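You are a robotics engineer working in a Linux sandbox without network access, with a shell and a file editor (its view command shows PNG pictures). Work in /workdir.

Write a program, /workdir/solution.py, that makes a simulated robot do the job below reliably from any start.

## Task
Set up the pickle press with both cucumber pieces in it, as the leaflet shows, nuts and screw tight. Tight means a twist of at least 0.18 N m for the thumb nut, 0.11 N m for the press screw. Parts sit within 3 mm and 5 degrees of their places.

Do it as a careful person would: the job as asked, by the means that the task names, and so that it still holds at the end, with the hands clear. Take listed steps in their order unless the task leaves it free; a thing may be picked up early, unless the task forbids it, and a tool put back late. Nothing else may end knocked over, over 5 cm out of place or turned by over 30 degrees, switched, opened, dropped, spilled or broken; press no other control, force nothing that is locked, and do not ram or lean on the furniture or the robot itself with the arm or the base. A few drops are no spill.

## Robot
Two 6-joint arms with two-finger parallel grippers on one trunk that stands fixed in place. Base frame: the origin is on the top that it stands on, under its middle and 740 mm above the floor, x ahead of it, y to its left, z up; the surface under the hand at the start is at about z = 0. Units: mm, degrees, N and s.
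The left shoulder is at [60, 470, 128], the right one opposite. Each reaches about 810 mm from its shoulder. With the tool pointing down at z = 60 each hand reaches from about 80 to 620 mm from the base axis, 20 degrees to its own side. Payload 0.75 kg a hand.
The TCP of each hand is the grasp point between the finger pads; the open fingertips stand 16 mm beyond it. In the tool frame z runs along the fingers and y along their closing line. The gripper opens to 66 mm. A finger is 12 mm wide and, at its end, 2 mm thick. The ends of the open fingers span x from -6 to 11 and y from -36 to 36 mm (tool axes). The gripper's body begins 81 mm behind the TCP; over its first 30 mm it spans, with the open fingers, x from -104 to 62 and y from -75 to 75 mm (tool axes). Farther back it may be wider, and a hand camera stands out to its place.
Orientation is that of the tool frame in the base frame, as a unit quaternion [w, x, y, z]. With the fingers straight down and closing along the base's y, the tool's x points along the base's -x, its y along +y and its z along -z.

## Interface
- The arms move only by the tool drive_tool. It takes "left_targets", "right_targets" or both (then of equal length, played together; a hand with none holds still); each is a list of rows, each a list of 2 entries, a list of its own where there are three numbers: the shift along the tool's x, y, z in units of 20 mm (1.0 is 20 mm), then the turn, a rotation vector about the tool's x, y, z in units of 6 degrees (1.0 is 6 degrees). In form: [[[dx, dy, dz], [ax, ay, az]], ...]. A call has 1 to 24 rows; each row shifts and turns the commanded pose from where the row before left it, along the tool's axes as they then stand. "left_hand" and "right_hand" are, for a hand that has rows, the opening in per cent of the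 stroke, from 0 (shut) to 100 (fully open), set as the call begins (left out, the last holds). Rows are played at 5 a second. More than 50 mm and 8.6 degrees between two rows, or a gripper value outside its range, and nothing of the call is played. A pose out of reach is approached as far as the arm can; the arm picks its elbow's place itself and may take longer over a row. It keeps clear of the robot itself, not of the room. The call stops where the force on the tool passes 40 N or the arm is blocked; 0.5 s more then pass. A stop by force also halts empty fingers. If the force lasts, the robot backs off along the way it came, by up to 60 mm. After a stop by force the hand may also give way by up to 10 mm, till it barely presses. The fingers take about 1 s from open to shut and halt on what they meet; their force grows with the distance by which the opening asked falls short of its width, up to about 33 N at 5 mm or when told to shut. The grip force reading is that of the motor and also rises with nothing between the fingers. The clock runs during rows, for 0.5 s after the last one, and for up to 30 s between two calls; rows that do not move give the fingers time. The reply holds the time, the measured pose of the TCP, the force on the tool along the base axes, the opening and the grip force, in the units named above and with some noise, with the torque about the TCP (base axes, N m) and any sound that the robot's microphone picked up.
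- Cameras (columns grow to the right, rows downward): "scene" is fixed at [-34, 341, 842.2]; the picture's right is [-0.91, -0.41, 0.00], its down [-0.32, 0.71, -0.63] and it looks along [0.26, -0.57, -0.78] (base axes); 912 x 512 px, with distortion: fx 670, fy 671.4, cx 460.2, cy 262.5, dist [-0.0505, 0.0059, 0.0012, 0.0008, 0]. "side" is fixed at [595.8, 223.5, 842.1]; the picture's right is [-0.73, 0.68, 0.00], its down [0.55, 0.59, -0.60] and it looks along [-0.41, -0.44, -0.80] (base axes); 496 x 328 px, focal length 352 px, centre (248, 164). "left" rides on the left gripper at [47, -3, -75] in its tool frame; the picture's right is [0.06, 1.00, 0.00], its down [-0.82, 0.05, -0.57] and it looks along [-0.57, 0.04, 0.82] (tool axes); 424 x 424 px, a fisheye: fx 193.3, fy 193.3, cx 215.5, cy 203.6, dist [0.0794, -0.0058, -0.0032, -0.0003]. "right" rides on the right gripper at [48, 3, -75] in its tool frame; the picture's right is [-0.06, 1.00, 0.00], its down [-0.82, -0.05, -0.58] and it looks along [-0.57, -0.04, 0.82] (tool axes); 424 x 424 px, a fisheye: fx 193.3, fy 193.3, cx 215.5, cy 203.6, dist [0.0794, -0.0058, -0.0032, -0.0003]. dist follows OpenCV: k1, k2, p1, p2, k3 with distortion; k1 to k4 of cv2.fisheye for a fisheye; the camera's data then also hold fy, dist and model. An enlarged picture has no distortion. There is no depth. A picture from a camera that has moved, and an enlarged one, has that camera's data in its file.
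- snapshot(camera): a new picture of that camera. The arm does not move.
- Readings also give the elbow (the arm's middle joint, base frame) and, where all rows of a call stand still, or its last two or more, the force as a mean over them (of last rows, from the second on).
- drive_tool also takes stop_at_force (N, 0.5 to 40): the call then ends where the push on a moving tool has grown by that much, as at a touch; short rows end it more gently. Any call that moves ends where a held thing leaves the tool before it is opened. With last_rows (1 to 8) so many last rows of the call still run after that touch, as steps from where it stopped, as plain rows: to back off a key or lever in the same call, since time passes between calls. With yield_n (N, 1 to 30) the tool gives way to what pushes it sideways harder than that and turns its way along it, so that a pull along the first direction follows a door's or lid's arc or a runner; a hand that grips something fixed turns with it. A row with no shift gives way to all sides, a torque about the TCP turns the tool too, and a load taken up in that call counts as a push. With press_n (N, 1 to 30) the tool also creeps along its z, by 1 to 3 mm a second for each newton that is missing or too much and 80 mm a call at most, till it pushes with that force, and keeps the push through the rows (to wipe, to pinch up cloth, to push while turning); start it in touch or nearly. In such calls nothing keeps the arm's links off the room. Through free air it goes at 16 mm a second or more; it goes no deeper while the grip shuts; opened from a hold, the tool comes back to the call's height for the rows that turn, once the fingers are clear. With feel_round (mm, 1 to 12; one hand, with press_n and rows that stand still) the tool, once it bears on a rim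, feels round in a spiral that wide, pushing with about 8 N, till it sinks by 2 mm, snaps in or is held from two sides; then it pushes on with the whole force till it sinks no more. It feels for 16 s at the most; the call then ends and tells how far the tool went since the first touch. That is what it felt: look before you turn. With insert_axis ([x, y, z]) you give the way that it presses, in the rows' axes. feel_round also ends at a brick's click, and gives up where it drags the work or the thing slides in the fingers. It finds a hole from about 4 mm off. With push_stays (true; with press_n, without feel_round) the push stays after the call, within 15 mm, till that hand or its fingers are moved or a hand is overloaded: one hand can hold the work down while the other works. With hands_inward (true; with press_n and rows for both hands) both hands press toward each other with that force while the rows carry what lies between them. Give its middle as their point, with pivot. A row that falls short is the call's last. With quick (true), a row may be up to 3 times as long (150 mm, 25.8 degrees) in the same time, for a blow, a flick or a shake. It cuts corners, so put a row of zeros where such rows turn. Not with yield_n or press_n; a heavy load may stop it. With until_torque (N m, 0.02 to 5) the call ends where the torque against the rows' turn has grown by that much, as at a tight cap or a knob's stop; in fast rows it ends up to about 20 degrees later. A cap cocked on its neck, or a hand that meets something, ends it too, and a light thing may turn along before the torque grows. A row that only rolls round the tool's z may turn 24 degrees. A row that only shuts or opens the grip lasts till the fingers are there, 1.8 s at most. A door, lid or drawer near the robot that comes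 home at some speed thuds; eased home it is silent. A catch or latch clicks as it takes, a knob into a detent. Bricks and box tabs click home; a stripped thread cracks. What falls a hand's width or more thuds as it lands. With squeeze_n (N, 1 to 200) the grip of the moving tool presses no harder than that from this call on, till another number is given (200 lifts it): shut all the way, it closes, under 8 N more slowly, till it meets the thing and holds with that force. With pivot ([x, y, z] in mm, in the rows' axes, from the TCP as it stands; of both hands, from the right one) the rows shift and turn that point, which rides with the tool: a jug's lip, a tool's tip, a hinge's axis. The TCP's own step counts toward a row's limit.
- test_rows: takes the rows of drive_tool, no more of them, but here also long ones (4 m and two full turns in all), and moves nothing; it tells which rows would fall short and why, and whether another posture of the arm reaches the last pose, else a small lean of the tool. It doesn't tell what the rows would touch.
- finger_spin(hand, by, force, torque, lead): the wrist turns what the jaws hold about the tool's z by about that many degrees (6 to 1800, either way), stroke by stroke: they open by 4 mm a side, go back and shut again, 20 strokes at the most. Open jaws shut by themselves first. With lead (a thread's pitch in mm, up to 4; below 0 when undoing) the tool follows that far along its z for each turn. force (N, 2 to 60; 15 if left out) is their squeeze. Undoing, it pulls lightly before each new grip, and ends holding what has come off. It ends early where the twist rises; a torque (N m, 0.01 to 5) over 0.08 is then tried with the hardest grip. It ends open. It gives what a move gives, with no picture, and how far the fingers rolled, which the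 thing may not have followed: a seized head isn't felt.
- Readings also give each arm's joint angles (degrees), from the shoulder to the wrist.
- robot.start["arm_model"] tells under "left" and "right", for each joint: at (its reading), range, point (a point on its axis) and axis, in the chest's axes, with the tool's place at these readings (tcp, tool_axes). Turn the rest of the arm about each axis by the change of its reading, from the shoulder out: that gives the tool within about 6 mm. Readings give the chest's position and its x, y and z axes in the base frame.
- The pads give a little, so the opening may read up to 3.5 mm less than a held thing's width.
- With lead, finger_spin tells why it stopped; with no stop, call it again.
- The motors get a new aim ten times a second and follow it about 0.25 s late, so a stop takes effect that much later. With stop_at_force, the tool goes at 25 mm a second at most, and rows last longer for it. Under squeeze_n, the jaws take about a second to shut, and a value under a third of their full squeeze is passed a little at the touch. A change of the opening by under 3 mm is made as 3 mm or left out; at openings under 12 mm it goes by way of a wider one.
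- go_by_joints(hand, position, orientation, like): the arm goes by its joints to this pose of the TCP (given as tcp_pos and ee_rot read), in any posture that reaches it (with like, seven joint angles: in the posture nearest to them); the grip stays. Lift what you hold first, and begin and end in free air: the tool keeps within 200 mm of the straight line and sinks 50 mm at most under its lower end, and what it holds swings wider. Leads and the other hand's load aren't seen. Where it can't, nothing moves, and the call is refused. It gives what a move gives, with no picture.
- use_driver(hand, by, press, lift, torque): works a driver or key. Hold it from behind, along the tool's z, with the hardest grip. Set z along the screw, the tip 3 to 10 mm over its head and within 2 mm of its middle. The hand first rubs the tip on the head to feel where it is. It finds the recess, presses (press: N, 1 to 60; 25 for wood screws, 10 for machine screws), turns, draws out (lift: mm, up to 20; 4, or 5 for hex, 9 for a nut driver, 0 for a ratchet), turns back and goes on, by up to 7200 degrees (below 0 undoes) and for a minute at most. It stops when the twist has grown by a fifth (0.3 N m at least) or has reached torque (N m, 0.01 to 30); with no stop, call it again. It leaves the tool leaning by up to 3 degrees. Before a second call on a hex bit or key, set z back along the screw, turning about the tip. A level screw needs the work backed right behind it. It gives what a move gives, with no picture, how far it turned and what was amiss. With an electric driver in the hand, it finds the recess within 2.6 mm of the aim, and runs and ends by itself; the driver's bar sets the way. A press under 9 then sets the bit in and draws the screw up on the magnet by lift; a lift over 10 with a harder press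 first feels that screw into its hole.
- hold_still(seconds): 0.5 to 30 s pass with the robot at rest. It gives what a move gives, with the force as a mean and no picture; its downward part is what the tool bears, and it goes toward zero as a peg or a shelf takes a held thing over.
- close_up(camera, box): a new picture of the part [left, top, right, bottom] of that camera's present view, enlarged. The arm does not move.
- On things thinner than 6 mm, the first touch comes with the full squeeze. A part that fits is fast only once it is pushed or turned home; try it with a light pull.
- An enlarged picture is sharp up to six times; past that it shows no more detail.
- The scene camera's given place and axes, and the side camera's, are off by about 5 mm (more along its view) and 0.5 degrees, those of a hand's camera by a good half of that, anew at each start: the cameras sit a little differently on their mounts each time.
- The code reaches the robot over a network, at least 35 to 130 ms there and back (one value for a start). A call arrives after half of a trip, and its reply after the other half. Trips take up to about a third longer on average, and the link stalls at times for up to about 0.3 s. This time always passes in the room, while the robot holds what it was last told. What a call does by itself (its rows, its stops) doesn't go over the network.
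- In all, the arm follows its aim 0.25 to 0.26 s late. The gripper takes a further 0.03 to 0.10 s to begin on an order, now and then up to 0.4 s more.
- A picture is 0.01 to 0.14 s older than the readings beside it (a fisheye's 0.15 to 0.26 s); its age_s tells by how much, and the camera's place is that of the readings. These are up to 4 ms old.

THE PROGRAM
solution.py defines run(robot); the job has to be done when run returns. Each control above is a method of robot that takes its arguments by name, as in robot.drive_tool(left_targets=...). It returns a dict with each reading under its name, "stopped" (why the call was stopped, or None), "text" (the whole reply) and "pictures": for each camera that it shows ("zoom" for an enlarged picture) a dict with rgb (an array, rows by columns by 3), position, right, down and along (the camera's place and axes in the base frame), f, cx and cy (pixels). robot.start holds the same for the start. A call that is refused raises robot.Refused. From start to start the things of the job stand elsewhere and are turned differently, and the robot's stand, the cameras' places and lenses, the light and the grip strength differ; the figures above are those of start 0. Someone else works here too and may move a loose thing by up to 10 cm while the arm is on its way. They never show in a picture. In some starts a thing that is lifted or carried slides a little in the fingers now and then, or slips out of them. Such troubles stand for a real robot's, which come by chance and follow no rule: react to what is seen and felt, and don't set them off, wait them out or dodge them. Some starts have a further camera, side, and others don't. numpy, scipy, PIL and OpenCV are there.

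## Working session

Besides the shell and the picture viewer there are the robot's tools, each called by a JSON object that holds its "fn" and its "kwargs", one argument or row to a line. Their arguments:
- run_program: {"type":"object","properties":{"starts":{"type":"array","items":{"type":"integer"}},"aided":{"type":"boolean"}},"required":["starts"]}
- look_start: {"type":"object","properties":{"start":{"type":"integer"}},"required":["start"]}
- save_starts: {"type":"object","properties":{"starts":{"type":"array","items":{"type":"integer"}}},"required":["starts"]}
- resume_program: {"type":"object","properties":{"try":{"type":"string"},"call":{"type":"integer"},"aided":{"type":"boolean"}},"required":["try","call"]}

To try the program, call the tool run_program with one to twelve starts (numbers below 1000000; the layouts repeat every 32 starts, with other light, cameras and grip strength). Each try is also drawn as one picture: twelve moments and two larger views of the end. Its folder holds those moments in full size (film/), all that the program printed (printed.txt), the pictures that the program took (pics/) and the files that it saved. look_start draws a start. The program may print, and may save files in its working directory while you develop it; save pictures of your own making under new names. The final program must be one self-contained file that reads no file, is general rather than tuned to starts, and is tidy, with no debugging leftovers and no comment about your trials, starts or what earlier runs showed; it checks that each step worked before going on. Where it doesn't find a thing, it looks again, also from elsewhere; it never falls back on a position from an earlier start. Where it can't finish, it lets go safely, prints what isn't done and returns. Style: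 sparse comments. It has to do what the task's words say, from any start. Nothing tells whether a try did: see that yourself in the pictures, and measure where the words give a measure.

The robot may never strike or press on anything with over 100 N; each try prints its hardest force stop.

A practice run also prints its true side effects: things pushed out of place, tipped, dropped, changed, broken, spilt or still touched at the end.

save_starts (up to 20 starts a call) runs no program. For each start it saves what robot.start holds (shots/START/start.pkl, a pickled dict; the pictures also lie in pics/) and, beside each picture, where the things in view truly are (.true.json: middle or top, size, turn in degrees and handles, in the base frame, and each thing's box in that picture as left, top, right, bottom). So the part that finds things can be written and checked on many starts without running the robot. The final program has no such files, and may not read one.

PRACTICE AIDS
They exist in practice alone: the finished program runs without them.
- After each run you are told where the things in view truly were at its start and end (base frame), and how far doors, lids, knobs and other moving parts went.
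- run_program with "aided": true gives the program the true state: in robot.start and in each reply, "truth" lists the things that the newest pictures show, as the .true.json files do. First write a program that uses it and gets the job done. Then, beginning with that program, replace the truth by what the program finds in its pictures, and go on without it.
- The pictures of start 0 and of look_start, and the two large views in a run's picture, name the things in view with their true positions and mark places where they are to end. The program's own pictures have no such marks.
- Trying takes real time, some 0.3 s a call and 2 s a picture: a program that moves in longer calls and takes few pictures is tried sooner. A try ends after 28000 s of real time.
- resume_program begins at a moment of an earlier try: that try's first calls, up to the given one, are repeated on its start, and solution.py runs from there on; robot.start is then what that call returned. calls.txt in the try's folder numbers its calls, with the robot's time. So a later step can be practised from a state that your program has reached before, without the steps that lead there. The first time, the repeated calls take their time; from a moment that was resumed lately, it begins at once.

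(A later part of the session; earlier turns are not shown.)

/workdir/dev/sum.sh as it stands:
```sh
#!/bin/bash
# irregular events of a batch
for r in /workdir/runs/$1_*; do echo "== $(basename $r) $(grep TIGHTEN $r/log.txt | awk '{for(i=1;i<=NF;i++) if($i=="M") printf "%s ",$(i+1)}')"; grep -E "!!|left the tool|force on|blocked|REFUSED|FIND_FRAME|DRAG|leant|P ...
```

{"fn": "run_program", "kwargs": {
  "starts": [135,136,137,138,139,141,142,143,144,145,146,147]
}}

```text
start 135: the program ran to its end; ended at 814 s after 470 calls; force stops 0; side effects: none; picture: runs/051_start135/film.png
truly, at the start (base frame, mm): enamel dish middle [374.0, 112.0, 25.0], turned 168.0 degrees; cucumber piece middle [84.0, 113.0, 15.0], turned -48.0 degrees; cucumber piece middle [393.0, 231.0, 15.0], turned 29.0 degrees; drop lid middle [365.0, -265.0, 15.0], turned 78.0 degrees; yoke bar middle [231.0, -49.0, 8.0], turned -90.0 degrees; thumb nut middle [240.0, -388.0, 8.0], turned 120.0 degrees; thumb nut middle [358.0, -384.0, 8.0], turned 117.0 degrees; press screw middle [135.0, -154.0, 21.0], turned 85.0 degrees; press frame middle [345.0, -70.0, 62.0], turned -90.0 degrees; bamboo board middle [225.0, 145.0, 5.0], turned -90.0 degrees; screw stand middle [250.0, -248.0, 11.0], turned -90.0 degrees; new cartridge middle [285.0, 350.0, 38.0], turned 90.0 degrees; leaflet middle [560.0, -54.0, 133.0], turned -90.0 degrees; sealing collar middle [305.0, 520.0, 116.0], turned -90.0 degrees; filter housing middle [305.0, 520.0, 87.0], turned 90.0 degrees; stained cartridge middle [305.0, 520.0, 70.0], turned 90.0 degrees
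truly, at the end (base frame, mm): enamel dish middle [346.0, -68.0, 47.0], turned -90.0 degrees; cucumber piece middle [327.0, -63.0, 41.0], turned -89.0 degrees; cucumber piece middle [369.0, -68.0, 41.0], turned -90.0 degrees; drop lid middle [347.0, -68.0, 71.0], turned 90.0 degrees; yoke bar middle [347.0, -68.0, 100.0], turned -90.0 degrees; thumb nut middle [346.0, -158.0, 116.0], turned 102.0 degrees; thumb nut middle [346.0, 22.0, 116.0], turned 152.0 degrees; press screw middle [347.0, -68.0, 117.0], turned -56.0 degrees; filter housing middle [305.0, 520.0, 87.0], turned 90.0 degrees; new cartridge middle [285.0, 350.0, 38.0], turned 90.0 degrees; stained cartridge middle [305.0, 520.0, 70.0], turned 90.0 degrees; screw stand middle [250.0, -248.0, 11.0], turned -90.0 degrees; leaflet middle [563.0, 550.0, 133.0], turned -90.0 degrees; bamboo board middle [225.0, 145.0, 5.0], turned -90.0 degrees; press frame middle [346.0, -68.0, 62.0], turned -90.0 degrees

start 136: the program ran to its end; ended at 793 s after 469 calls; force stops 0; side effects: none; picture: runs/051_start136/film.png
truly, at the start (base frame, mm): enamel dish middle [368.0, 158.0, 25.0], turned -91.0 degrees; cucumber piece middle [146.0, -24.0, 15.0], turned -86.0 degrees; cucumber piece middle [120.0, 158.0, 21.0], turned 94.0 degrees; drop lid middle [428.0, -347.0, 15.0], turned -34.0 degrees; yoke bar middle [97.0, -253.0, 8.0], turned 75.0 degrees; thumb nut middle [329.0, -390.0, 8.0], turned -5.0 degrees; thumb nut middle [204.0, -138.0, 8.0], turned 122.0 degrees; press screw middle [228.0, -25.0, 21.0], turned -110.0 degrees; screw stand middle [250.0, -248.0, 11.0], turned -90.0 degrees; press frame middle [345.0, -70.0, 62.0], turned -90.0 degrees; leaflet middle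 [555.0, -54.0, 133.0], turned -90.0 degrees; bamboo board middle [124.0, 114.0, 5.0], turned -82.0 degrees; new cartridge middle [285.0, 350.0, 38.0], turned 90.0 degrees; lock knob middle [305.0, 520.0, 159.0], turned -90.0 degrees
truly, at the end (base frame, mm): enamel dish middle [352.0, -56.0, 47.0], turned -91.0 degrees; cucumber piece middle [375.0, -55.0, 41.0], turned -91.0 degrees; cucumber piece middle [328.0, -57.0, 41.0], turned 89.0 degrees; drop lid middle [352.0, -56.0, 71.0], turned 89.0 degrees; yoke bar middle [352.0, -55.0, 100.0], turned 89.0 degrees; thumb nut middle [354.0, 35.0, 116.0], turned 13.0 degrees; thumb nut middle [351.0, -145.0, 116.0], turned 106.0 degrees; press screw middle [352.0, -55.0, 117.0], turned -61.0 degrees; lock knob middle [305.0, 520.0, 159.0], turned -90.0 degrees; filter housing middle [305.0, 520.0, 87.0], turned 90.0 degrees; stained cartridge middle [305.0, 520.0, 70.0], turned 90.0 degrees; new cartridge middle [285.0, 350.0, 38.0], turned 90.0 degrees; screw stand middle [250.0, -248.0, 11.0], turned -90.0 degrees; leaflet middle [564.0, 550.0, 133.0], turned -90.0 degrees; press frame middle [353.0, -55.0, 62.0], turned -91.0 degrees; bamboo board middle [124.0, 114.0, 5.0], turned -82.0 degrees

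start 137: the program ran to its end; ended at 841 s after 488 calls; force stops 0; side effects: none; picture: runs/051_start137/film.png
truly, at the start (base frame, mm): enamel dish middle [368.0, 42.0, 25.0], turned 5.0 degrees; cucumber piece middle [184.0, -177.0, 15.0], turned -28.0 degrees; cucumber piece middle [175.0, 9.0, 21.0], turned -82.0 degrees; drop lid middle [396.0, -464.0, 15.0], turned -34.0 degrees; yoke bar middle [177.0, 172.0, 8.0], turned -1.0 degrees; thumb nut middle [231.0, -278.0, 8.0], turned 147.0 degrees; thumb nut middle [122.0, -315.0, 8.0], turned -8.0 degrees; press screw middle [239.0, -438.0, 21.0], turned 15.0 degrees; new cartridge middle [285.0, 250.0, 38.0], turned 90.0 degrees; bamboo board middle [144.0, 4.0, 5.0], turned -82.0 degrees; press frame middle [345.0, -170.0, 62.0], turned -90.0 degrees; screw stand middle [250.0, -348.0, 11.0], turned -90.0 degrees; leaflet middle [563.0, -172.0, 133.0], turned -89.0 degrees; lock knob middle [305.0, 420.0, 159.0], turned -90.0 degrees; sealing collar middle [305.0, 420.0, 116.0], turned -90.0 degrees; filter housing middle [305.0, 420.0, 87.0], turned 90.0 degrees
truly, at the end (base frame, mm): enamel dish middle [339.0, -170.0, 47.0], turned 91.0 degrees; cucumber piece middle [364.0, -170.0, 41.0], turned -89.0 degrees; cucumber piece middle [317.0, -172.0, 41.0], turned -89.0 degrees; drop lid middle [339.0, -170.0, 71.0], turned 91.0 degrees; yoke bar middle [341.0, -170.0, 100.0], turned -89.0 degrees; thumb nut middle [341.0, -259.0, 116.0], turned 133.0 degrees; thumb nut middle [339.0, -79.0, 116.0], turned -26.0 degrees; press screw middle [341.0, -170.0, 117.0], turned -154.0 degrees; lock knob middle [305.0, 420.0, 159.0], turned -90.0 degrees; filter housing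 middle [305.0, 420.0, 87.0], turned 90.0 degrees; stained cartridge middle [305.0, 420.0, 70.0], turned 90.0 degrees; screw stand middle [250.0, -348.0, 11.0], turned -90.0 degrees; new cartridge middle [285.0, 250.0, 38.0], turned 90.0 degrees; leaflet middle [564.0, 450.0, 133.0], turned -90.0 degrees; press frame middle [340.0, -169.0, 62.0], turned -89.0 degrees; steel tray middle [285.0, 610.0, 14.0], turned -90.0 degrees

start 138: the program ran to its end; ended at 800 s after 454 calls; force stops 0; side effects: none; picture: runs/051_start138/film.png
truly, at the start (base frame, mm): enamel dish middle [415.0, 208.0, 25.0], turned -62.0 degrees; cucumber piece middle [19.0, 128.0, 15.0], turned -78.0 degrees; cucumber piece middle [268.0, 143.0, 21.0], turned -80.0 degrees; drop lid middle [370.0, -283.0, 15.0], turned 102.0 degrees; yoke bar middle [134.0, -39.0, 8.0], turned 98.0 degrees; thumb nut middle [223.0, -184.0, 8.0], turned -98.0 degrees; thumb nut middle [277.0, -338.0, 8.0], turned 71.0 degrees; press screw middle [128.0, -345.0, 21.0], turned -29.0 degrees; bamboo board middle [264.0, 197.0, 5.0], turned -87.0 degrees; press frame middle [345.0, -70.0, 62.0], turned -90.0 degrees; screw stand middle [250.0, -248.0, 11.0], turned -90.0 degrees; leaflet middle [546.0, -127.0, 133.0], turned -88.0 degrees; new cartridge middle [285.0, 350.0, 38.0], turned 90.0 degrees; lock knob middle [305.0, 520.0, 159.0], turned -90.0 degrees; filter housing middle [305.0, 520.0, 87.0], turned 90.0 degrees; stained cartridge middle [305.0, 520.0, 70.0], turned 90.0 degrees
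truly, at the end (base frame, mm): enamel dish middle [348.0, -68.0, 47.0], turned -92.0 degrees; cucumber piece middle [372.0, -63.0, 41.0], turned 88.0 degrees; cucumber piece middle [327.0, -70.0, 41.0], turned -92.0 degrees; drop lid middle [349.0, -68.0, 71.0], turned 88.0 degrees; yoke bar middle [348.0, -67.0, 100.0], turned 88.0 degrees; thumb nut middle [351.0, 22.0, 116.0], turned -107.0 degrees; thumb nut middle [345.0, -158.0, 116.0], turned 54.0 degrees; press screw middle [348.0, -67.0, 117.0], turned -77.0 degrees; lock knob middle [305.0, 520.0, 159.0], turned -90.0 degrees; filter housing middle [305.0, 520.0, 87.0], turned 90.0 degrees; stained cartridge middle [305.0, 520.0, 70.0], turned 90.0 degrees; new cartridge middle [285.0, 350.0, 38.0], turned 90.0 degrees; screw stand middle [250.0, -248.0, 11.0], turned -90.0 degrees; bamboo board middle [264.0, 197.0, 5.0], turned -87.0 degrees; leaflet middle [563.0, 550.0, 133.0], turned -90.0 degrees; leaflet middle [546.0, -127.0, 133.0], turned -88.0 degrees

start 139: the program ran to its end; ended at 817 s after 462 calls; force stops 0; side effects: none; picture: runs/051_start139/film.png
truly, at the start (base frame, mm): enamel dish middle [425.0, 82.0, 25.0], turned 32.0 degrees; cucumber piece middle [182.0, 195.0, 15.0], turned -25.0 degrees; cucumber piece middle [170.0, -117.0, 15.0], turned -89.0 degrees; drop lid middle [412.0, -368.0, 15.0], turned 155.0 degrees; yoke bar middle [137.0, -241.0, 8.0], turned -163.0 degrees; thumb nut middle [203.0, -351.0, 8.0], turned -143.0 degrees; thumb nut middle [480.0, -473.0, 8.0], turned -111.0 degrees; press screw middle [272.0, -124.0, 21.0], turned 42.0 degrees; lock knob middle [355.0, 420.0, 159.0], turned -90.0 degrees; filter housing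 middle [355.0, 420.0, 87.0], turned 90.0 degrees; stained cartridge middle [355.0, 420.0, 70.0], turned 90.0 degrees; leaflet middle [614.0, 450.0, 133.0], turned -90.0 degrees; steel tray middle [335.0, 610.0, 14.0], turned -90.0 degrees; new cartridge middle [335.0, 250.0, 38.0], turned 90.0 degrees; screw stand middle [300.0, -348.0, 11.0], turned -90.0 degrees; press frame middle [395.0, -170.0, 62.0], turned -90.0 degrees
truly, at the end (base frame, mm): enamel dish middle [388.0, -169.0, 47.0], turned 91.0 degrees; cucumber piece middle [408.0, -165.0, 41.0], turned -87.0 degrees; cucumber piece middle [363.0, -168.0, 41.0], turned -89.0 degrees; drop lid middle [388.0, -169.0, 71.0], turned 91.0 degrees; yoke bar middle [390.0, -169.0, 100.0], turned -89.0 degrees; thumb nut middle [387.0, -80.0, 116.0], turned -154.0 degrees; thumb nut middle [391.0, -260.0, 116.0], turned -78.0 degrees; press screw middle [390.0, -169.0, 117.0], turned -176.0 degrees; lock knob middle [355.0, 420.0, 159.0], turned -90.0 degrees; filter housing middle [355.0, 420.0, 87.0], turned 90.0 degrees; stained cartridge middle [355.0, 420.0, 70.0], turned 90.0 degrees; screw stand middle [300.0, -348.0, 11.0], turned -90.0 degrees; new cartridge middle [335.0, 250.0, 38.0], turned 90.0 degrees; steel tray middle [335.0, 610.0, 14.0], turned -90.0 degrees; press frame middle [389.0, -170.0, 62.0], turned -89.0 degrees; leaflet middle [614.0, 450.0, 133.0], turned -90.0 degrees

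start 141: the program ran to its end; ended at 829 s after 473 calls; force stops 0; side effects: none; picture: runs/051_start141/film.png
truly, at the start (base frame, mm): enamel dish middle [367.0, 150.0, 25.0], turned -87.0 degrees; cucumber piece middle [110.0, 96.0, 15.0], turned 110.0 degrees; cucumber piece middle [248.0, 257.0, 15.0], turned 126.0 degrees; drop lid middle [374.0, -315.0, 15.0], turned 179.0 degrees; yoke bar middle [153.0, -124.0, 8.0], turned 141.0 degrees; thumb nut middle [219.0, -305.0, 8.0], turned 84.0 degrees; thumb nut middle [337.0, -224.0, 8.0], turned -135.0 degrees; press screw middle [251.0, -441.0, 21.0], turned 138.0 degrees; press frame middle [345.0, -70.0, 62.0], turned -90.0 degrees; bamboo board middle [225.0, 145.0, 5.0], turned -90.0 degrees; screw stand middle [250.0, -248.0, 11.0], turned -90.0 degrees; leaflet middle [554.0, -37.0, 133.0], turned -93.0 degrees; new cartridge middle [285.0, 350.0, 38.0], turned 90.0 degrees; lock knob middle [305.0, 520.0, 159.0], turned -90.0 degrees; sealing collar middle [305.0, 520.0, 116.0], turned -90.0 degrees; filter housing middle [305.0, 520.0, 87.0], turned 90.0 degrees
truly, at the end (base frame, mm): enamel dish middle [349.0, -62.0, 47.0], turned -85.0 degrees; cucumber piece middle [329.0, -64.0, 41.0], turned 96.0 degrees; cucumber piece middle [373.0, -55.0, 41.0], turned 95.0 degrees; drop lid middle [349.0, -61.0, 71.0], turned -85.0 degrees; yoke bar middle [349.0, -61.0, 100.0], turned 95.0 degrees; thumb nut middle [358.0, -151.0, 116.0], turned 18.0 degrees; thumb nut middle [342.0, 28.0, 116.0], turned -166.0 degrees; press screw middle [349.0, -61.0, 117.0], turned -40.0 degrees; lock knob middle [305.0, 520.0, 159.0], turned -90.0 degrees; filter housing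 middle [305.0, 520.0, 87.0], turned 90.0 degrees; stained cartridge middle [305.0, 520.0, 70.0], turned 90.0 degrees; new cartridge middle [285.0, 350.0, 38.0], turned 90.0 degrees; screw stand middle [250.0, -248.0, 11.0], turned -90.0 degrees; leaflet middle [564.0, 550.0, 133.0], turned -90.0 degrees; bamboo board middle [225.0, 145.0, 5.0], turned -90.0 degrees; steel tray middle [285.0, 710.0, 14.0], turned -90.0 degrees

start 142: the program ran to its end; ended at 761 s after 430 calls; force stops 0; side effects: none; picture: runs/051_start142/film.png
truly, at the start (base frame, mm): enamel dish middle [389.0, 214.0, 25.0], turned 67.0 degrees; cucumber piece middle [122.0, -57.0, 15.0], turned -87.0 degrees; cucumber piece middle [197.0, 142.0, 21.0], turned -101.0 degrees; drop lid middle [120.0, -284.0, 15.0], turned 98.0 degrees; yoke bar middle [382.0, -320.0, 8.0], turned 89.0 degrees; thumb nut middle [327.0, -243.0, 8.0], turned 162.0 degrees; thumb nut middle [221.0, 44.0, 8.0], turned -33.0 degrees; press screw middle [276.0, -354.0, 21.0], turned 114.0 degrees; press frame middle [345.0, -70.0, 62.0], turned -90.0 degrees; screw stand middle [250.0, -248.0, 11.0], turned -90.0 degrees; bamboo board middle [167.0, 148.0, 5.0], turned -101.0 degrees; new cartridge middle [285.0, 350.0, 38.0], turned 90.0 degrees; leaflet middle [564.0, -70.0, 133.0], turned -90.0 degrees; lock knob middle [305.0, 520.0, 159.0], turned -90.0 degrees; sealing collar middle [305.0, 520.0, 116.0], turned -90.0 degrees; filter housing middle [305.0, 520.0, 87.0], turned 90.0 degrees
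truly, at the end (base frame, mm): enamel dish middle [346.0, -65.0, 47.0], turned 90.0 degrees; cucumber piece middle [370.0, -61.0, 41.0], turned -90.0 degrees; cucumber piece middle [321.0, -63.0, 41.0], turned -90.0 degrees; drop lid middle [346.0, -65.0, 71.0], turned 90.0 degrees; yoke bar middle [346.0, -64.0, 100.0], turned 90.0 degrees; thumb nut middle [346.0, -154.0, 116.0], turned 153.0 degrees; thumb nut middle [347.0, 26.0, 116.0], turned -71.0 degrees; press screw middle [346.0, -64.0, 117.0], turned -61.0 degrees; lock knob middle [305.0, 520.0, 159.0], turned -90.0 degrees; filter housing middle [305.0, 520.0, 87.0], turned 90.0 degrees; new cartridge middle [285.0, 350.0, 38.0], turned 90.0 degrees; stained cartridge middle [305.0, 520.0, 70.0], turned 90.0 degrees; screw stand middle [250.0, -248.0, 11.0], turned -90.0 degrees; leaflet middle [563.0, 550.0, 133.0], turned -90.0 degrees; bamboo board middle [167.0, 148.0, 5.0], turned -101.0 degrees; press frame middle [347.0, -64.0, 62.0], turned -90.0 degrees

start 143: the program ran to its end; ended at 804 s after 463 calls; force stops 0; side effects: none; picture: runs/051_start143/film.png
truly, at the start (base frame, mm): enamel dish middle [389.0, 186.0, 25.0], turned -94.0 degrees; cucumber piece middle [107.0, 119.0, 15.0], turned -88.0 degrees; cucumber piece middle [317.0, 166.0, 15.0], turned -78.0 degrees; drop lid middle [365.0, -263.0, 15.0], turned -87.0 degrees; yoke bar middle [245.0, -52.0, 8.0], turned -90.0 degrees; thumb nut middle [168.0, -66.0, 8.0], turned -74.0 degrees; thumb nut middle [99.0, -282.0, 8.0], turned 149.0 degrees; press screw middle [339.0, -407.0, 21.0], turned 142.0 degrees; press frame middle [345.0, -70.0, 62.0], turned -90.0 degrees; screw stand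 middle [250.0, -248.0, 11.0], turned -90.0 degrees; bamboo board middle [225.0, 137.0, 5.0], turned -72.0 degrees; leaflet middle [567.0, -19.0, 133.0], turned -89.0 degrees; new cartridge middle [285.0, 350.0, 38.0], turned 90.0 degrees; lock knob middle [305.0, 520.0, 159.0], turned -90.0 degrees; sealing collar middle [305.0, 520.0, 116.0], turned -90.0 degrees; filter housing middle [305.0, 520.0, 87.0], turned 90.0 degrees
truly, at the end (base frame, mm): enamel dish middle [342.0, -63.0, 47.0], turned -87.0 degrees; cucumber piece middle [362.0, -63.0, 41.0], turned -86.0 degrees; cucumber piece middle [318.0, -59.0, 41.0], turned -87.0 degrees; drop lid middle [343.0, -64.0, 71.0], turned -87.0 degrees; yoke bar middle [343.0, -63.0, 100.0], turned -87.0 degrees; thumb nut middle [339.0, 26.0, 116.0], turned -52.0 degrees; thumb nut middle [348.0, -153.0, 116.0], turned 92.0 degrees; press screw middle [343.0, -63.0, 117.0], turned -176.0 degrees; lock knob middle [305.0, 520.0, 159.0], turned -90.0 degrees; filter housing middle [305.0, 520.0, 87.0], turned 90.0 degrees; new cartridge middle [285.0, 350.0, 38.0], turned 90.0 degrees; stained cartridge middle [305.0, 520.0, 70.0], turned 90.0 degrees; screw stand middle [250.0, -248.0, 11.0], turned -90.0 degrees; leaflet middle [564.0, 550.0, 133.0], turned -90.0 degrees; bamboo board middle [225.0, 137.0, 5.0], turned -72.0 degrees; press frame middle [343.0, -64.0, 62.0], turned -87.0 degrees

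start 144: the program ran to its end; ended at 842 s after 473 calls; force stops 0; side effects: none; picture: runs/051_start144/film.png
truly, at the start (base frame, mm): enamel dish middle [371.0, 94.0, 25.0], turned -100.0 degrees; cucumber piece middle [150.0, 34.0, 15.0], turned -177.0 degrees; cucumber piece middle [87.0, 261.0, 15.0], turned -174.0 degrees; drop lid middle [380.0, -459.0, 15.0], turned 46.0 degrees; yoke bar middle [241.0, -135.0, 8.0], turned -87.0 degrees; thumb nut middle [278.0, -452.0, 8.0], turned -131.0 degrees; thumb nut middle [149.0, -90.0, 8.0], turned -112.0 degrees; press screw middle [354.0, -332.0, 21.0], turned -13.0 degrees; press frame middle [345.0, -120.0, 62.0], turned -90.0 degrees; bamboo board middle [199.0, 132.0, 5.0], turned -81.0 degrees; new cartridge middle [285.0, 300.0, 38.0], turned 90.0 degrees; leaflet middle [564.0, -119.0, 133.0], turned -90.0 degrees; screw stand middle [250.0, -298.0, 11.0], turned -90.0 degrees; lock knob middle [305.0, 470.0, 159.0], turned -90.0 degrees; sealing collar middle [305.0, 470.0, 116.0], turned -90.0 degrees; filter housing middle [305.0, 470.0, 87.0], turned 90.0 degrees
truly, at the end (base frame, mm): enamel dish middle [341.0, -122.0, 47.0], turned -90.0 degrees; cucumber piece middle [365.0, -120.0, 41.0], turned -90.0 degrees; cucumber piece middle [317.0, -124.0, 41.0], turned -90.0 degrees; drop lid middle [340.0, -122.0, 71.0], turned 89.0 degrees; yoke bar middle [342.0, -124.0, 100.0], turned -91.0 degrees; thumb nut middle [342.0, -213.0, 116.0], turned -113.0 degrees; thumb nut middle [343.0, -33.0, 116.0], turned -162.0 degrees; press screw middle [342.0, -124.0, 117.0], turned -168.0 degrees; lock knob middle [305.0, 470.0, 159.0], turned -90.0 degrees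; filter housing middle [305.0, 470.0, 87.0], turned 90.0 degrees; stained cartridge middle [305.0, 470.0, 70.0], turned 90.0 degrees; new cartridge middle [285.0, 300.0, 38.0], turned 90.0 degrees; screw stand middle [250.0, -298.0, 11.0], turned -90.0 degrees; leaflet middle [564.0, 500.0, 133.0], turned -90.0 degrees; press frame middle [342.0, -123.0, 62.0], turned -90.0 degrees; steel tray middle [285.0, 660.0, 14.0], turned -90.0 degrees

start 145: the program ran to its end; ended at 936 s after 543 calls; force stops 0; side effects: none; picture: runs/051_start145/film.png
truly, at the start (base frame, mm): enamel dish middle [366.0, 168.0, 25.0], turned -104.0 degrees; cucumber piece middle [145.0, -5.0, 15.0], turned -60.0 degrees; cucumber piece middle [102.0, 187.0, 15.0], turned -115.0 degrees; drop lid middle [465.0, -397.0, 15.0], turned 146.0 degrees; yoke bar middle [50.0, -222.0, 8.0], turned -175.0 degrees; thumb nut middle [218.0, -2.0, 8.0], turned -7.0 degrees; thumb nut middle [159.0, -99.0, 8.0], turned 132.0 degrees; press screw middle [281.0, -278.0, 21.0], turned 67.0 degrees; press frame middle [345.0, -120.0, 62.0], turned -90.0 degrees; bamboo board middle [225.0, 95.0, 5.0], turned -90.0 degrees; new cartridge middle [285.0, 300.0, 38.0], turned 90.0 degrees; leaflet middle [559.0, -68.0, 133.0], turned -91.0 degrees; screw stand middle [257.0, -318.0, 11.0], turned -86.0 degrees; lock knob middle [305.0, 470.0, 159.0], turned -90.0 degrees; sealing collar middle [305.0, 470.0, 116.0], turned -90.0 degrees; filter housing middle [305.0, 470.0, 87.0], turned 90.0 degrees
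truly, at the end (base frame, mm): enamel dish middle [339.0, -122.0, 47.0], turned -89.0 degrees; cucumber piece middle [318.0, -124.0, 41.0], turned -89.0 degrees; cucumber piece middle [362.0, -117.0, 41.0], turned 91.0 degrees; drop lid middle [338.0, -122.0, 71.0], turned 92.0 degrees; yoke bar middle [339.0, -123.0, 100.0], turned 91.0 degrees; thumb nut middle [341.0, -213.0, 116.0], turned -84.0 degrees; thumb nut middle [337.0, -33.0, 116.0], turned 51.0 degrees; press screw middle [339.0, -123.0, 117.0], turned -85.0 degrees; lock knob middle [305.0, 470.0, 159.0], turned -90.0 degrees; filter housing middle [305.0, 470.0, 87.0], turned 90.0 degrees; stained cartridge middle [305.0, 470.0, 70.0], turned 90.0 degrees; new cartridge middle [285.0, 300.0, 38.0], turned 90.0 degrees; screw stand middle [257.0, -318.0, 11.0], turned -86.0 degrees; leaflet middle [564.0, 500.0, 133.0], turned -90.0 degrees; press frame middle [339.0, -123.0, 62.0], turned -89.0 degrees; steel tray middle [285.0, 660.0, 14.0], turned -90.0 degrees

start 146: the program ran to its end; ended at 890 s after 543 calls; force stops 0; side effects: none; picture: runs/051_start146/film.png
truly, at the start (base frame, mm): enamel dish middle [418.0, 191.0, 25.0], turned -99.0 degrees; cucumber piece middle [105.0, -57.0, 15.0], turned -82.0 degrees; cucumber piece middle [281.0, 178.0, 21.0], turned -104.0 degrees; drop lid middle [411.0, -386.0, 15.0], turned -121.0 degrees; yoke bar middle [282.0, -23.0, 8.0], turned -94.0 degrees; thumb nut middle [242.0, -184.0, 8.0], turned 24.0 degrees; thumb nut middle [274.0, -354.0, 8.0], turned -163.0 degrees; press screw middle [177.0, -244.0, 21.0], turned -92.0 degrees; bamboo board middle [251.0, 185.0, 5.0], turned -104.0 degrees; press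 frame middle [395.0, -70.0, 62.0], turned -90.0 degrees; screw stand middle [300.0, -248.0, 11.0], turned -90.0 degrees; new cartridge middle [335.0, 350.0, 38.0], turned 90.0 degrees; leaflet middle [589.0, -37.0, 133.0], turned -89.0 degrees; lock knob middle [355.0, 520.0, 159.0], turned -90.0 degrees; sealing collar middle [355.0, 520.0, 116.0], turned -90.0 degrees; filter housing middle [355.0, 520.0, 87.0], turned 90.0 degrees
truly, at the end (base frame, mm): enamel dish middle [397.0, -71.0, 47.0], turned -92.0 degrees; cucumber piece middle [375.0, -74.0, 41.0], turned -92.0 degrees; cucumber piece middle [421.0, -67.0, 41.0], turned -92.0 degrees; drop lid middle [398.0, -72.0, 71.0], turned -92.0 degrees; yoke bar middle [399.0, -70.0, 100.0], turned -92.0 degrees; thumb nut middle [400.0, 19.0, 116.0], turned -4.0 degrees; thumb nut middle [395.0, -160.0, 116.0], turned -161.0 degrees; press screw middle [399.0, -70.0, 117.0], turned -46.0 degrees; lock knob middle [355.0, 520.0, 159.0], turned -90.0 degrees; sealing collar middle [355.0, 520.0, 116.0], turned -90.0 degrees; filter housing middle [355.0, 520.0, 87.0], turned 90.0 degrees; new cartridge middle [335.0, 350.0, 38.0], turned 90.0 degrees; stained cartridge middle [355.0, 520.0, 70.0], turned 90.0 degrees; screw stand middle [300.0, -248.0, 11.0], turned -90.0 degrees; bamboo board middle [251.0, 185.0, 5.0], turned -104.0 degrees; leaflet middle [613.0, 550.0, 133.0], turned -90.0 degrees

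start 147: the program ran to its end; ended at 794 s after 469 calls; force stops 0; side effects: none; picture: runs/051_start147/film.png
truly, at the start (base frame, mm): enamel dish middle [425.0, 180.0, 25.0], turned -28.0 degrees; cucumber piece middle [145.0, -124.0, 15.0], turned 110.0 degrees; cucumber piece middle [105.0, 152.0, 21.0], turned 119.0 degrees; drop lid middle [385.0, -280.0, 15.0], turned 96.0 degrees; yoke bar middle [229.0, -59.0, 8.0], turned -99.0 degrees; thumb nut middle [132.0, -331.0, 8.0], turned -131.0 degrees; thumb nut middle [259.0, -361.0, 8.0], turned 80.0 degrees; press screw middle [228.0, -273.0, 16.0], turned 178.0 degrees; press frame middle [345.0, -70.0, 62.0], turned -90.0 degrees; screw stand middle [288.0, -245.0, 11.0], turned -63.0 degrees; leaflet middle [563.0, -120.0, 133.0], turned -88.0 degrees; bamboo board middle [148.0, 138.0, 5.0], turned -58.0 degrees; new cartridge middle [285.0, 350.0, 38.0], turned 90.0 degrees; lock knob middle [305.0, 520.0, 159.0], turned -90.0 degrees; sealing collar middle [305.0, 520.0, 116.0], turned -90.0 degrees; filter housing middle [305.0, 520.0, 87.0], turned 90.0 degrees
truly, at the end (base frame, mm): enamel dish middle [346.0, -70.0, 47.0], turned -93.0 degrees; cucumber piece middle [371.0, -66.0, 41.0], turned 87.0 degrees; cucumber piece middle [322.0, -68.0, 41.0], turned -93.0 degrees; drop lid middle [347.0, -71.0, 71.0], turned 87.0 degrees; yoke bar middle [347.0, -70.0, 100.0], turned -93.0 degrees; thumb nut middle [352.0, 19.0, 116.0], turned -55.0 degrees; thumb nut middle [342.0, -160.0, 116.0], turned 67.0 degrees; press screw middle [347.0, -70.0, 117.0], turned -98.0 degrees; lock knob middle [305.0, 520.0, 159.0], turned -90.0 degrees; filter housing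 middle [305.0, 520.0, 87.0], turned 90.0 degrees; new cartridge middle [285.0, 350.0, 38.0], turned 90.0 degrees; screw stand middle [288.0, -245.0, 11.0], turned -63.0 degrees; leaflet middle [563.0, 550.0, 133.0], turned -90.0 degrees; bamboo board middle [149.0, 138.0, 5.0], turned -58.0 degrees; leaflet middle [563.0, -120.0, 133.0], turned -88.0 degrees; press frame middle [347.0, -70.0, 62.0], turned -93.0 degrees
```

```bash
cd /workdir; bash dev/sum.sh 051
```

```text
== 051_start135 0.34 0.32 0.39 
[ 225.7]   spot #105 True cucumber [101.53  51.07  13.55] h166.1 t90.6 s0.93/872
[ 225.7] !! pick Retry  1441
== 051_start136 0.37 0.4 0.45 
[ 470.3]   spot #270 True nut [ 297.05 -443.37   -0.  ] h0.1 t0.0 s0.93/149
[ 470.3] !! pick Retry  1441
[ 550.2] STOPPED drive_tool stopped in row 6 (left hand): the held thing left the tool; the commanded pose is now the measured one
[ 670.4]   FIND_FRAME #393 frame [350.25 -58.84  -0.7 ] h88.8 t0.2 s0.87/159
[ 707.3]   FIND_FRAME #413 frame [349.75 -57.9   -0.6 ] h88.8 t0.1 s0.96/182
== 051_start137 0.31 0.36 0.33 
[ 195.7] !! pick Retry  1461
[ 267.9]   FIND_FRAME #138 frame [ 346.8  -169.76   -0.74] h90.2 t0.3 s0.85/173
== 051_start138 0.38 0.36 0.58 
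[ 173.5] !! pick Retry  1461
[ 295.4] STOPPED drive_tool stopped in row 7 (right hand): the held thing left the tool; the commanded pose is now the measured on
[ 300.9]   spot #147 True lid [ 375.11 -282.43    0.1 ] h107.7 t0.0 s0.98/208
== 051_start139 0.35 0.39 0.53 
== 051_start141 0.37 0.38 0.5 
[ 691.5]   FIND_FRAME #386 frame [351.65 -62.16   0.3 ] h95.1 t0.4 s0.80/159
== 051_start142 0.32 0.32 0.44 
[ 237.9]   FIND_FRAME #116 frame [337.4  -70.29  -0.31] h90.0 t0.4 s0.95/229
[ 677.1]   FIND_FRAME #381 frame [340.34 -63.3   -0.77] h89.6 t0.3 s0.98/183
== 051_start143 0.34 0.36 0.48 
[ 259.0]   FIND_FRAME #131 frame [344.34 -63.8    0.04] h91.4 t0.6 s0.79/188
== 051_start144 0.33 0.37 0.42 
[ 398.7] !! pick Retry  1474
[ 405.3]   spot #217 True nut [ 293.62 -524.85    0.  ] h-0.3 t0.0 s0.97/78
[ 405.3] !! pick Retry  1441
[ 720.5]   FIND_FRAME #401 frame [ 345.64 -124.02   -1.23] h89.7 t0.2 s0.91/146
== 051_start145 0.32 0.31 0.51 
[ 196.3] STOPPED drive_tool stopped in row 7 (left hand): the held thing left the tool; the commanded pose is now the measured one
[ 202.0]   spot #97 True cucumber [117.35 175.42  16.57] h65.9 t86.3 s0.98/197
[ 224.0] !! pick Retry  1461
[ 584.9] STOPPED drive_tool stopped in row 5 (right hand): the held thing left the tool; the commanded pose is now the measured on
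[ 590.5]   spot #332 True nut [252.04 -17.18  -0.  ] h-3.6 t0.0 s0.96/77
[ 599.8] !! pick Retry  1446
== 051_start146 0.36 0.33 0.52 
[ 251.2]   FIND_FRAME #132 frame [397.32 -68.7    0.66] h90.0 t0.3 s0.76/175
[ 749.4]   FIND_FRAME #455 frame [401.25 -68.65   0.1 ] h88.6 t0.5 s0.93/155
[ 790.7]   FIND_FRAME #479 frame [400.13 -68.7    0.19] h88.4 t0.4 s0.86/149
== 051_start147 0.35 0.37 0.42 
[ 675.4]   FIND_FRAME #392 frame [345.24 -68.49   0.05] h87.3 t0.3 s0.83/159
```

```bash
cd /workdir; awk -F'[][]' '$2+0>640 && $2+0<860' runs/049_start131/log.txt | grep -v "  settle" | cut -c1-175 | head -90
```

```text
[ 640.8]   refit #375 True nut [343.36  13.18 113.64] h0.0 t0.0 s0.85/34
[ 651.6]   stroke False [348.17  13.05 142.56] q5 161 M 0.02 w 26.3 F [-2.7  5.7  0.3]
[ 659.2]   refit #387 True nut [346.79  13.84 112.61] h-0.0 t0.0 s0.82/33
[ 667.5]   stroke False [350.63  19.35 133.35] q5 161 M 0.04 w 26.3 F [-3.6 11.   0.1]
[ 673.9]   refit #396 True nut [352.55  17.96 111.37] h-0.0 t0.0 s0.82/31
[ 684.3]   stroke False [352.48  18.15 133.4 ] q5 161 M 0.01 w 27.4 F [-1.7  2.2 -0.4]
[ 688.3]   refit #403 True nut [352.34  18.23 110.25] h-0.0 t0.0 s0.82/33
[ 700.0]   stroke False [351.63  18.95 135.09] q5 162 M 0.08 w 27.4 F [0.1 0.4 0.3]
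[ 706.4]   refit #413 True nut [352.42  18.11 109.31] h0.0 t0.0 s0.82/33
[ 714.4] STOPPED drive_tool stopped in row 12 (left hand): the held thing left the tool; the commanded pose is now the measured one
[ 714.4]   stroke False [358.32  21.58 138.84] q5 -5 M 0.01 w 0.0 F [ 2.1 -2.8  0.7]
[ 720.6]   refit #422 False nut [352.42  18.11 108.76] h0.0 t0.0 s0.82/33
[ 726.7]   refit #428 False nut [352.42  18.11 108.76] h0.0 t0.0 s0.82/33
[ 731.9]   refit #433 False frame [350.26 -72.25   1.85] h88.5 t0.1 s0.98/120
[ 739.6]   refit #436 True frame [360.25 -50.95  -0.18] h78.5 t0.2 s0.83/165
[ 739.6]   FIND_FRAME #436 frame [360.25 -50.95  -0.18] h78.5 t0.2 s0.83/165
[ 739.6]   refit #436 True nut [378.14  37.52 107.47] h33.5 t0.2 s0.89/63
[ 739.6]   check #436 [ 0.18  0.03  0.83  0.01 -0.01  0.  ]
[ 749.7]   refit #439 True nut [377.73  36.62 107.88] h0.0 t0.0 s0.90/36
[ 753.2]   refit #442 True nut [377.49  36.93 108.7 ] h-0.0 t0.0 s0.82/33
[ 762.5]   stroke False [375.47  37.7  128.29] q5 161 M 0.03 w 26.3 F [0.1 1.4 0.4]
[ 766.5]   refit #448 True nut [376.    37.57 108.22] h-0.0 t0.0 s0.78/31
[ 773.4] STOPPED drive_tool stopped in row 19 (left hand): the torque grew by the amount asked; the commanded pose is now the measured one
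[ 773.4]   stroke True [375.89  37.79 127.04] q5 59 M -0.08 w 26.6 F [ 3.2 -4.6  3. ]
[ 777.2]   refit #455 True nut [375.98  37.78 107.88] h0.0 t0.0 s0.80/32
[ 795.5]   TIGHTEN #476 True q5 27 M 0.37 lag 1.78 w 25.8
[ 799.9]   refit #481 True frame [358.86 -50.41   0.29] h79.2 t0.2 s0.97/149
[ 799.9]   refit #481 True nut [375.78  38.37 108.54] h34.2 t0.2 s1.00/80
[ 799.9]   check #481 [0.33 0.1  0.21 0.01 0.01 0.  ]
[ 801.1] == checkpoint tighten_nuts call 482
[ 801.1] PLAN screw [ 134.31 -243.36   21.15] right final=True cost 1.9 lean 30 G [1.24 0.   4.06] goal [358.22 -50.48 154.64] tilt 92>0
[ 811.3]   refit #486 True screw [ 132.92 -242.45   20.74] h-61.8 t91.0 s0.86/107
[ 818.3]   picked #491 w 39.5 off [-1.36  0.02 -1.46 -0.25  0.07  0.15]
[ 828.7]   refit #496 True screw [357.26 -50.4  171.76] h95.1 t0.6 s0.89/81
[ 828.7]   inspect #496 w 39.5 off [ 0.49  0.18 -0.62 -0.12 -0.58 -0.38] screw [357.26 -50.4  171.76] h95.1 t0.6 s0.89/81
[ 828.7]   refit #496 False frame [358.86 -50.41   0.29] h79.2 t0.2 s0.97/149
[ 828.7]   refit #496 True yoke [359.27 -50.85  90.29] h78.3 t0.3 s0.75/92
[ 837.9]   refit #499 True frame [359.36 -49.87   0.06] h79.2 t0.2 s0.98/151
[ 837.9]   FIND_FRAME #499 frame [359.36 -49.87   0.06] h79.2 t0.2 s0.98/151
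[ 850.0]   refit #504 True screw [356.8  -48.83 173.01] h-151.2 t0.5 s0.97/88
[ 850.0]   inspect #504 w 39.5 off [ 0.73  0.23 -0.52 -0.11 -1.26 -0.43] screw [356.8  -48.83 173.01] h-151.2 t0.5 s0.97/88
[ 850.0]   refit #504 False frame [359.36 -49.87   0.06] h79.2 t0.2 s0.98/151
[ 850.0]   refit #504 True yoke [359.51 -50.99  90.32] h78.5 t0.3 s0.65/81
[ 854.5]   refit #507 True screw [357.45 -47.92 171.6 ] h34.3 t0.7 s0.99/78
[ 858.9]   witness #508 off [-0.05  0.24  0.68 -0.05 -0.28 -0.64] screw [357.04 -47.92 170.68] h41.1 t0.8 s0.99/78
```

```bash
cd /workdir; sed -n 24,270p src/10_geom.py
```

```text
# ---------------------------------------------------------------- geometry

def vec(*v):
    return np.array(v, float)


def unit(v):
    return v / (norm(v, axis=-1, keepdims=True) + 1e-12)


def pose(p=(0, 0, 0), R=None):
    T = np.eye(4)
    T[:3, 3] = p
    if R is not None:
        T[:3, :3] = R
    return T


def shift(x=0, y=0, z=0):
    return pose((x, y, z))


def turn(x=0, y=0, z=0):
    return pose(R=cv2.Rodrigues(np.radians(vec(x, y, z)))[0])


def apply(T, P):
    return np.asarray(P, float) @ T[:3, :3].T + T[:3, 3]


def rotvec(R):
    return np.degrees(Rotation.from_matrix(R[:3, :3]).as_rotvec())


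def nudge(T, twist):
    """T moved by twist[:3] and turned about its own origin by twist[3:], both in base axes."""
    return pose(T[:3, 3] + twist[:3], (turn(*twist[3:]) @ T)[:3, :3])


def between(A, B):
    """The twist that nudges A onto B."""
    return np.r_[B[:3, 3] - A[:3, 3], rotvec(B[:3, :3] @ A[:3, :3].T)]


def blend(A, B, share):
    return nudge(A, between(A, B) * share)


def angle(a, b):
    return np.degrees(np.arctan2(norm(np.cross(a, b)), np.dot(a, b)))


def heading(v):
    return np.degrees(np.arctan2(v[1], v[0]))


def tilt(T):
    return angle(T[:3, 2], (0, 0, 1))


def flat(x, y, z, yaw):
    return shift(x, y, z) @ turn(z=yaw)


def apart(A, B):
    return norm(A[:2, 3] - B[:2, 3])


def halves(T):
    return [T, T @ turn(z=180)]


def nearest(poses, T):
    return min(poses, key=lambda P: norm(between(P, T)))


def around(p, reach):
    return p[0] - reach, p[0] + reach, p[1] - reach, p[1] + reach


DOWN = turn(y=180)

# ---------------------------------------------------------------- arm kinematics

UPPER, CRANK, FORE, HAND = 300.0, 60.0, 300.0, 199.7
Q_LOW = vec(-170, -100, 25, -120, 10, -168)
Q_HIGH = vec(170, 67, 172, 120, 122, 168)


def chain(shoulder, q):
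    """Tool pose, and the axis of each joint with a point on it."""
    A = pose(shoulder) @ turn(z=q[0])
    E = A @ turn(y=q[1]) @ shift(CRANK, 0, UPPER) @ turn(y=q[2])
    W = E @ shift(z=FORE) @ turn(z=q[3]) @ turn(y=q[4])
    T = W @ turn(z=q[5]) @ shift(z=HAND)
    axes = np.array([A[:3, 2], A[:3, 1], A[:3, 1], E[:3, 2], W[:3, 1], W[:3, 2]])
    points = np.array([shoulder, shoulder, E[:3, 3], W[:3, 3], W[:3, 3], W[:3, 3]])
    return T, axes, points


def twists(shoulder, q):
    """The tool's twist for a degree of each joint."""
    T, axes, points = chain(shoulder, q)
    return np.hstack([np.radians(np.cross(axes, T[:3, 3] - points)), axes]).T


def joints(shoulder, T):
    """Joint angles for a tool pose, elbow up; out of reach the elbow comes out straight."""
    w = T[:3, 3] - HAND * T[:3, 2] - shoulder
    r, upper, crank = norm(w[:2]), np.hypot(UPPER, CRANK), np.arctan2(CRANK, UPPER)
    bend = np.arccos(np.clip((w @ w - upper ** 2 - FORE ** 2) / (2 * upper * FORE), -1, 1))
    lean = np.arctan2(r, w[2]) - np.arctan2(FORE * np.sin(bend), upper + FORE * np.cos(bend))
    q = np.degrees([np.arctan2(w[1], w[0]), lean - crank, bend + crank])
    M = (turn(z=q[0]) @ turn(y=q[1] + q[2]))[:3, :3].T @ T[:3, :3]
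    wrist = np.arctan2(M[1, 2], M[0, 2]), np.arccos(np.clip(M[2, 2], -1, 1)), np.arctan2(M[2, 1], -M[2, 0])
    return np.r_[q, np.degrees(wrist)]


class Rig:
    """How an arm and its camera truly lie: joint offsets (6), sag (2) and camera mount (6)."""

    SIGMA = vec(1.5, 1.0, 1.5, 4.0, 2.5, 3.0, 0.8, 0.8, 3.0, 3.0, 3.0, 0.5, 0.5, 0.5)

    def __init__(self, shoulder, mount):
        self.shoulder, self.mount = shoulder, mount
        self.x, self.mean, self.sigma = np.zeros(14), np.zeros(14), self.SIGMA.copy()

    def levers(self, q):
        _, _, points = chain(self.shoulder, q)
        return norm(points[3, :2] - points[1, :2]) / 400 - 1, norm(points[3, :2] - points[2, :2]) / 300 - 1

    def offsets(self, q):
        d = self.x[:6].copy()
        d[1:3] += self.x[6:8] * self.levers(q)
        return d

    def tool(self, q):
        return chain(self.shoulder, q + self.offsets(q))[0]

    def solve(self, T):
        q = joints(self.shoulder, T)
        return q - self.offsets(q)

    def eye(self):
        """The camera in the tool frame; its mount error turns about the TCP."""
        return pose(self.x[8:11]) @ turn(*self.x[11:]) @ self.mount

    def jacobian(self, q):
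        """The camera's twist for each of the 14 figures."""
        T, axes, points = chain(self.shoulder, q + self.offsets(q))
        c, R = (T @ self.eye())[:3, 3], T[:3, :3].T
        J = np.hstack([np.radians(np.cross(axes, c - points)), axes])
        sag = J[1:3] * vec(*self.levers(q))[:, None]
        return np.vstack([J, sag, np.hstack([R, 0 * R]), np.hstack([np.radians(np.cross(R, c - T[:3, 3])), R])]).T


# ---------------------------------------------------------------- cameras

def camera_pose(picture):
    u, _, vt = np.linalg.svd(np.stack([picture["right"], picture["down"], picture["along"]], 1))
    return pose(picture["position"], u @ vt)


def sample(image, uv):
    grid = uv.reshape(len(uv), -1, 2).astype(np.float32)
    out = cv2.remap(image, grid[..., 0], grid[..., 1], cv2.INTER_LINEAR, borderMode=cv2.BORDER_REPLICATE)
    return out.reshape(uv.shape[:-1] + image.shape[2:])


class View:
    """One picture and where it was taken from."""

    def __init__(self, picture, rig=None, q=None, width=0.0, gain=None):
        self.f = vec(picture["f"], picture.get("fy", picture["f"]))
        self.c = vec(picture["cx"], picture["cy"]) - 0.5
        self.model, self.k = picture.get("model"), picture.get("dist")
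        self.rig, self.q, self.width, self.read = rig, q, width, camera_pose(picture)
        self.slack, self.colours = np.zeros(6), None
        rgb = np.asarray(picture["rgb"], np.float32)
        self.gain = self._white(rgb) if gain is None else gain
        self.rgb = rgb * self.gain
        self.size = vec(rgb.shape[1], rgb.shape[0])
        self.place()
        self.mask = self.hand_mask(self.tool, width)

    @staticmethod
    def _white(rgb):
        px = rgb[::3, ::3].reshape(-1, 3)
        top = px.max(1)
        grey = px[(top > 70) & (top < 235) & (np.ptp(px, axis=1) < 0.22 * top)]
        if len(grey) < 200:
            return np.ones(3, np.float32)
        return np.median(grey.mean(1, keepdims=True) / grey, axis=0).astype(np.float32)

    def place(self):
        self.T = nudge(self.rig.tool(self.q) @ self.rig.eye() if self.rig else self.read, self.slack)
        self.origin = self.T[:3, 3]
        self.tool = self.T @ inv(self.rig.eye()) if self.rig else None

    def project(self, P):
        x, y, z = np.moveaxis((np.asarray(P, float) - self.origin) @ self.T[:3, :3], -1, 0)
        k = self.k
        if self.model == "fisheye":
            r = np.hypot(x, y) + 1e-9
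            t = np.arctan2(r, z)
            s = np.minimum(t * t, 2.0)
            g = t * (1 + s * (k[0] + s * (k[1] + s * (k[2] + s * k[3])))) / r
            u, v = x * g, y * g
        else:
            z = np.maximum(z, 1e-3)
            u, v = x / z, y / z
            if k is not None:
                s = np.minimum(u * u + v * v, 2.0)
                g = 1 + s * (k[0] + s * (k[1] + s * k[4]))
                u, v = (u * g + 2 * k[2] * u * v + k[3] * (s + 2 * u * u),
                        v * g + 2 * k[3] * u * v + k[2] * (s + 2 * v * v))
        return np.stack([u, v], -1) * self.f + self.c

    def inside(self, uv, margin=2):
        ok = ((uv > margin) & (uv < self.size - 1 - margin)).all(-1)
        if self.model == "fisheye":
            ok &= norm(uv - self.c, axis=-1) < 1.19 * self.f[0] - margin
        return ok

    def lay_onto(self, thing, seen):
        """Moves the camera so that what it shows at the pose seen comes to lie on the thing."""
        self.slack = between(self.T, thing.T @ inv(seen) @ self.T)
        self.place()

    def hand_mask(self, tool, width):
        """True where a hand's fingers or their rail fill the picture."""
        mask = np.zeros(self.rgb.shape[:2], np.uint8)
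        for piece in gripper_pieces(width):
            uv = np.clip(self.project(apply(tool, piece)), -2e4, 2e4)
            cv2.fillConvexPoly(mask, cv2.convexHull(np.round(uv).astype(np.int32)), 1)
        size = 2 * int(max(3, self.f[0] / 100)) + 1
        return cv2.dilate(mask, np.ones((size, size), np.uint8))

    def shows(self, uv):
        return self.inside(uv) & (sample(self.mask, uv) == 0)
```

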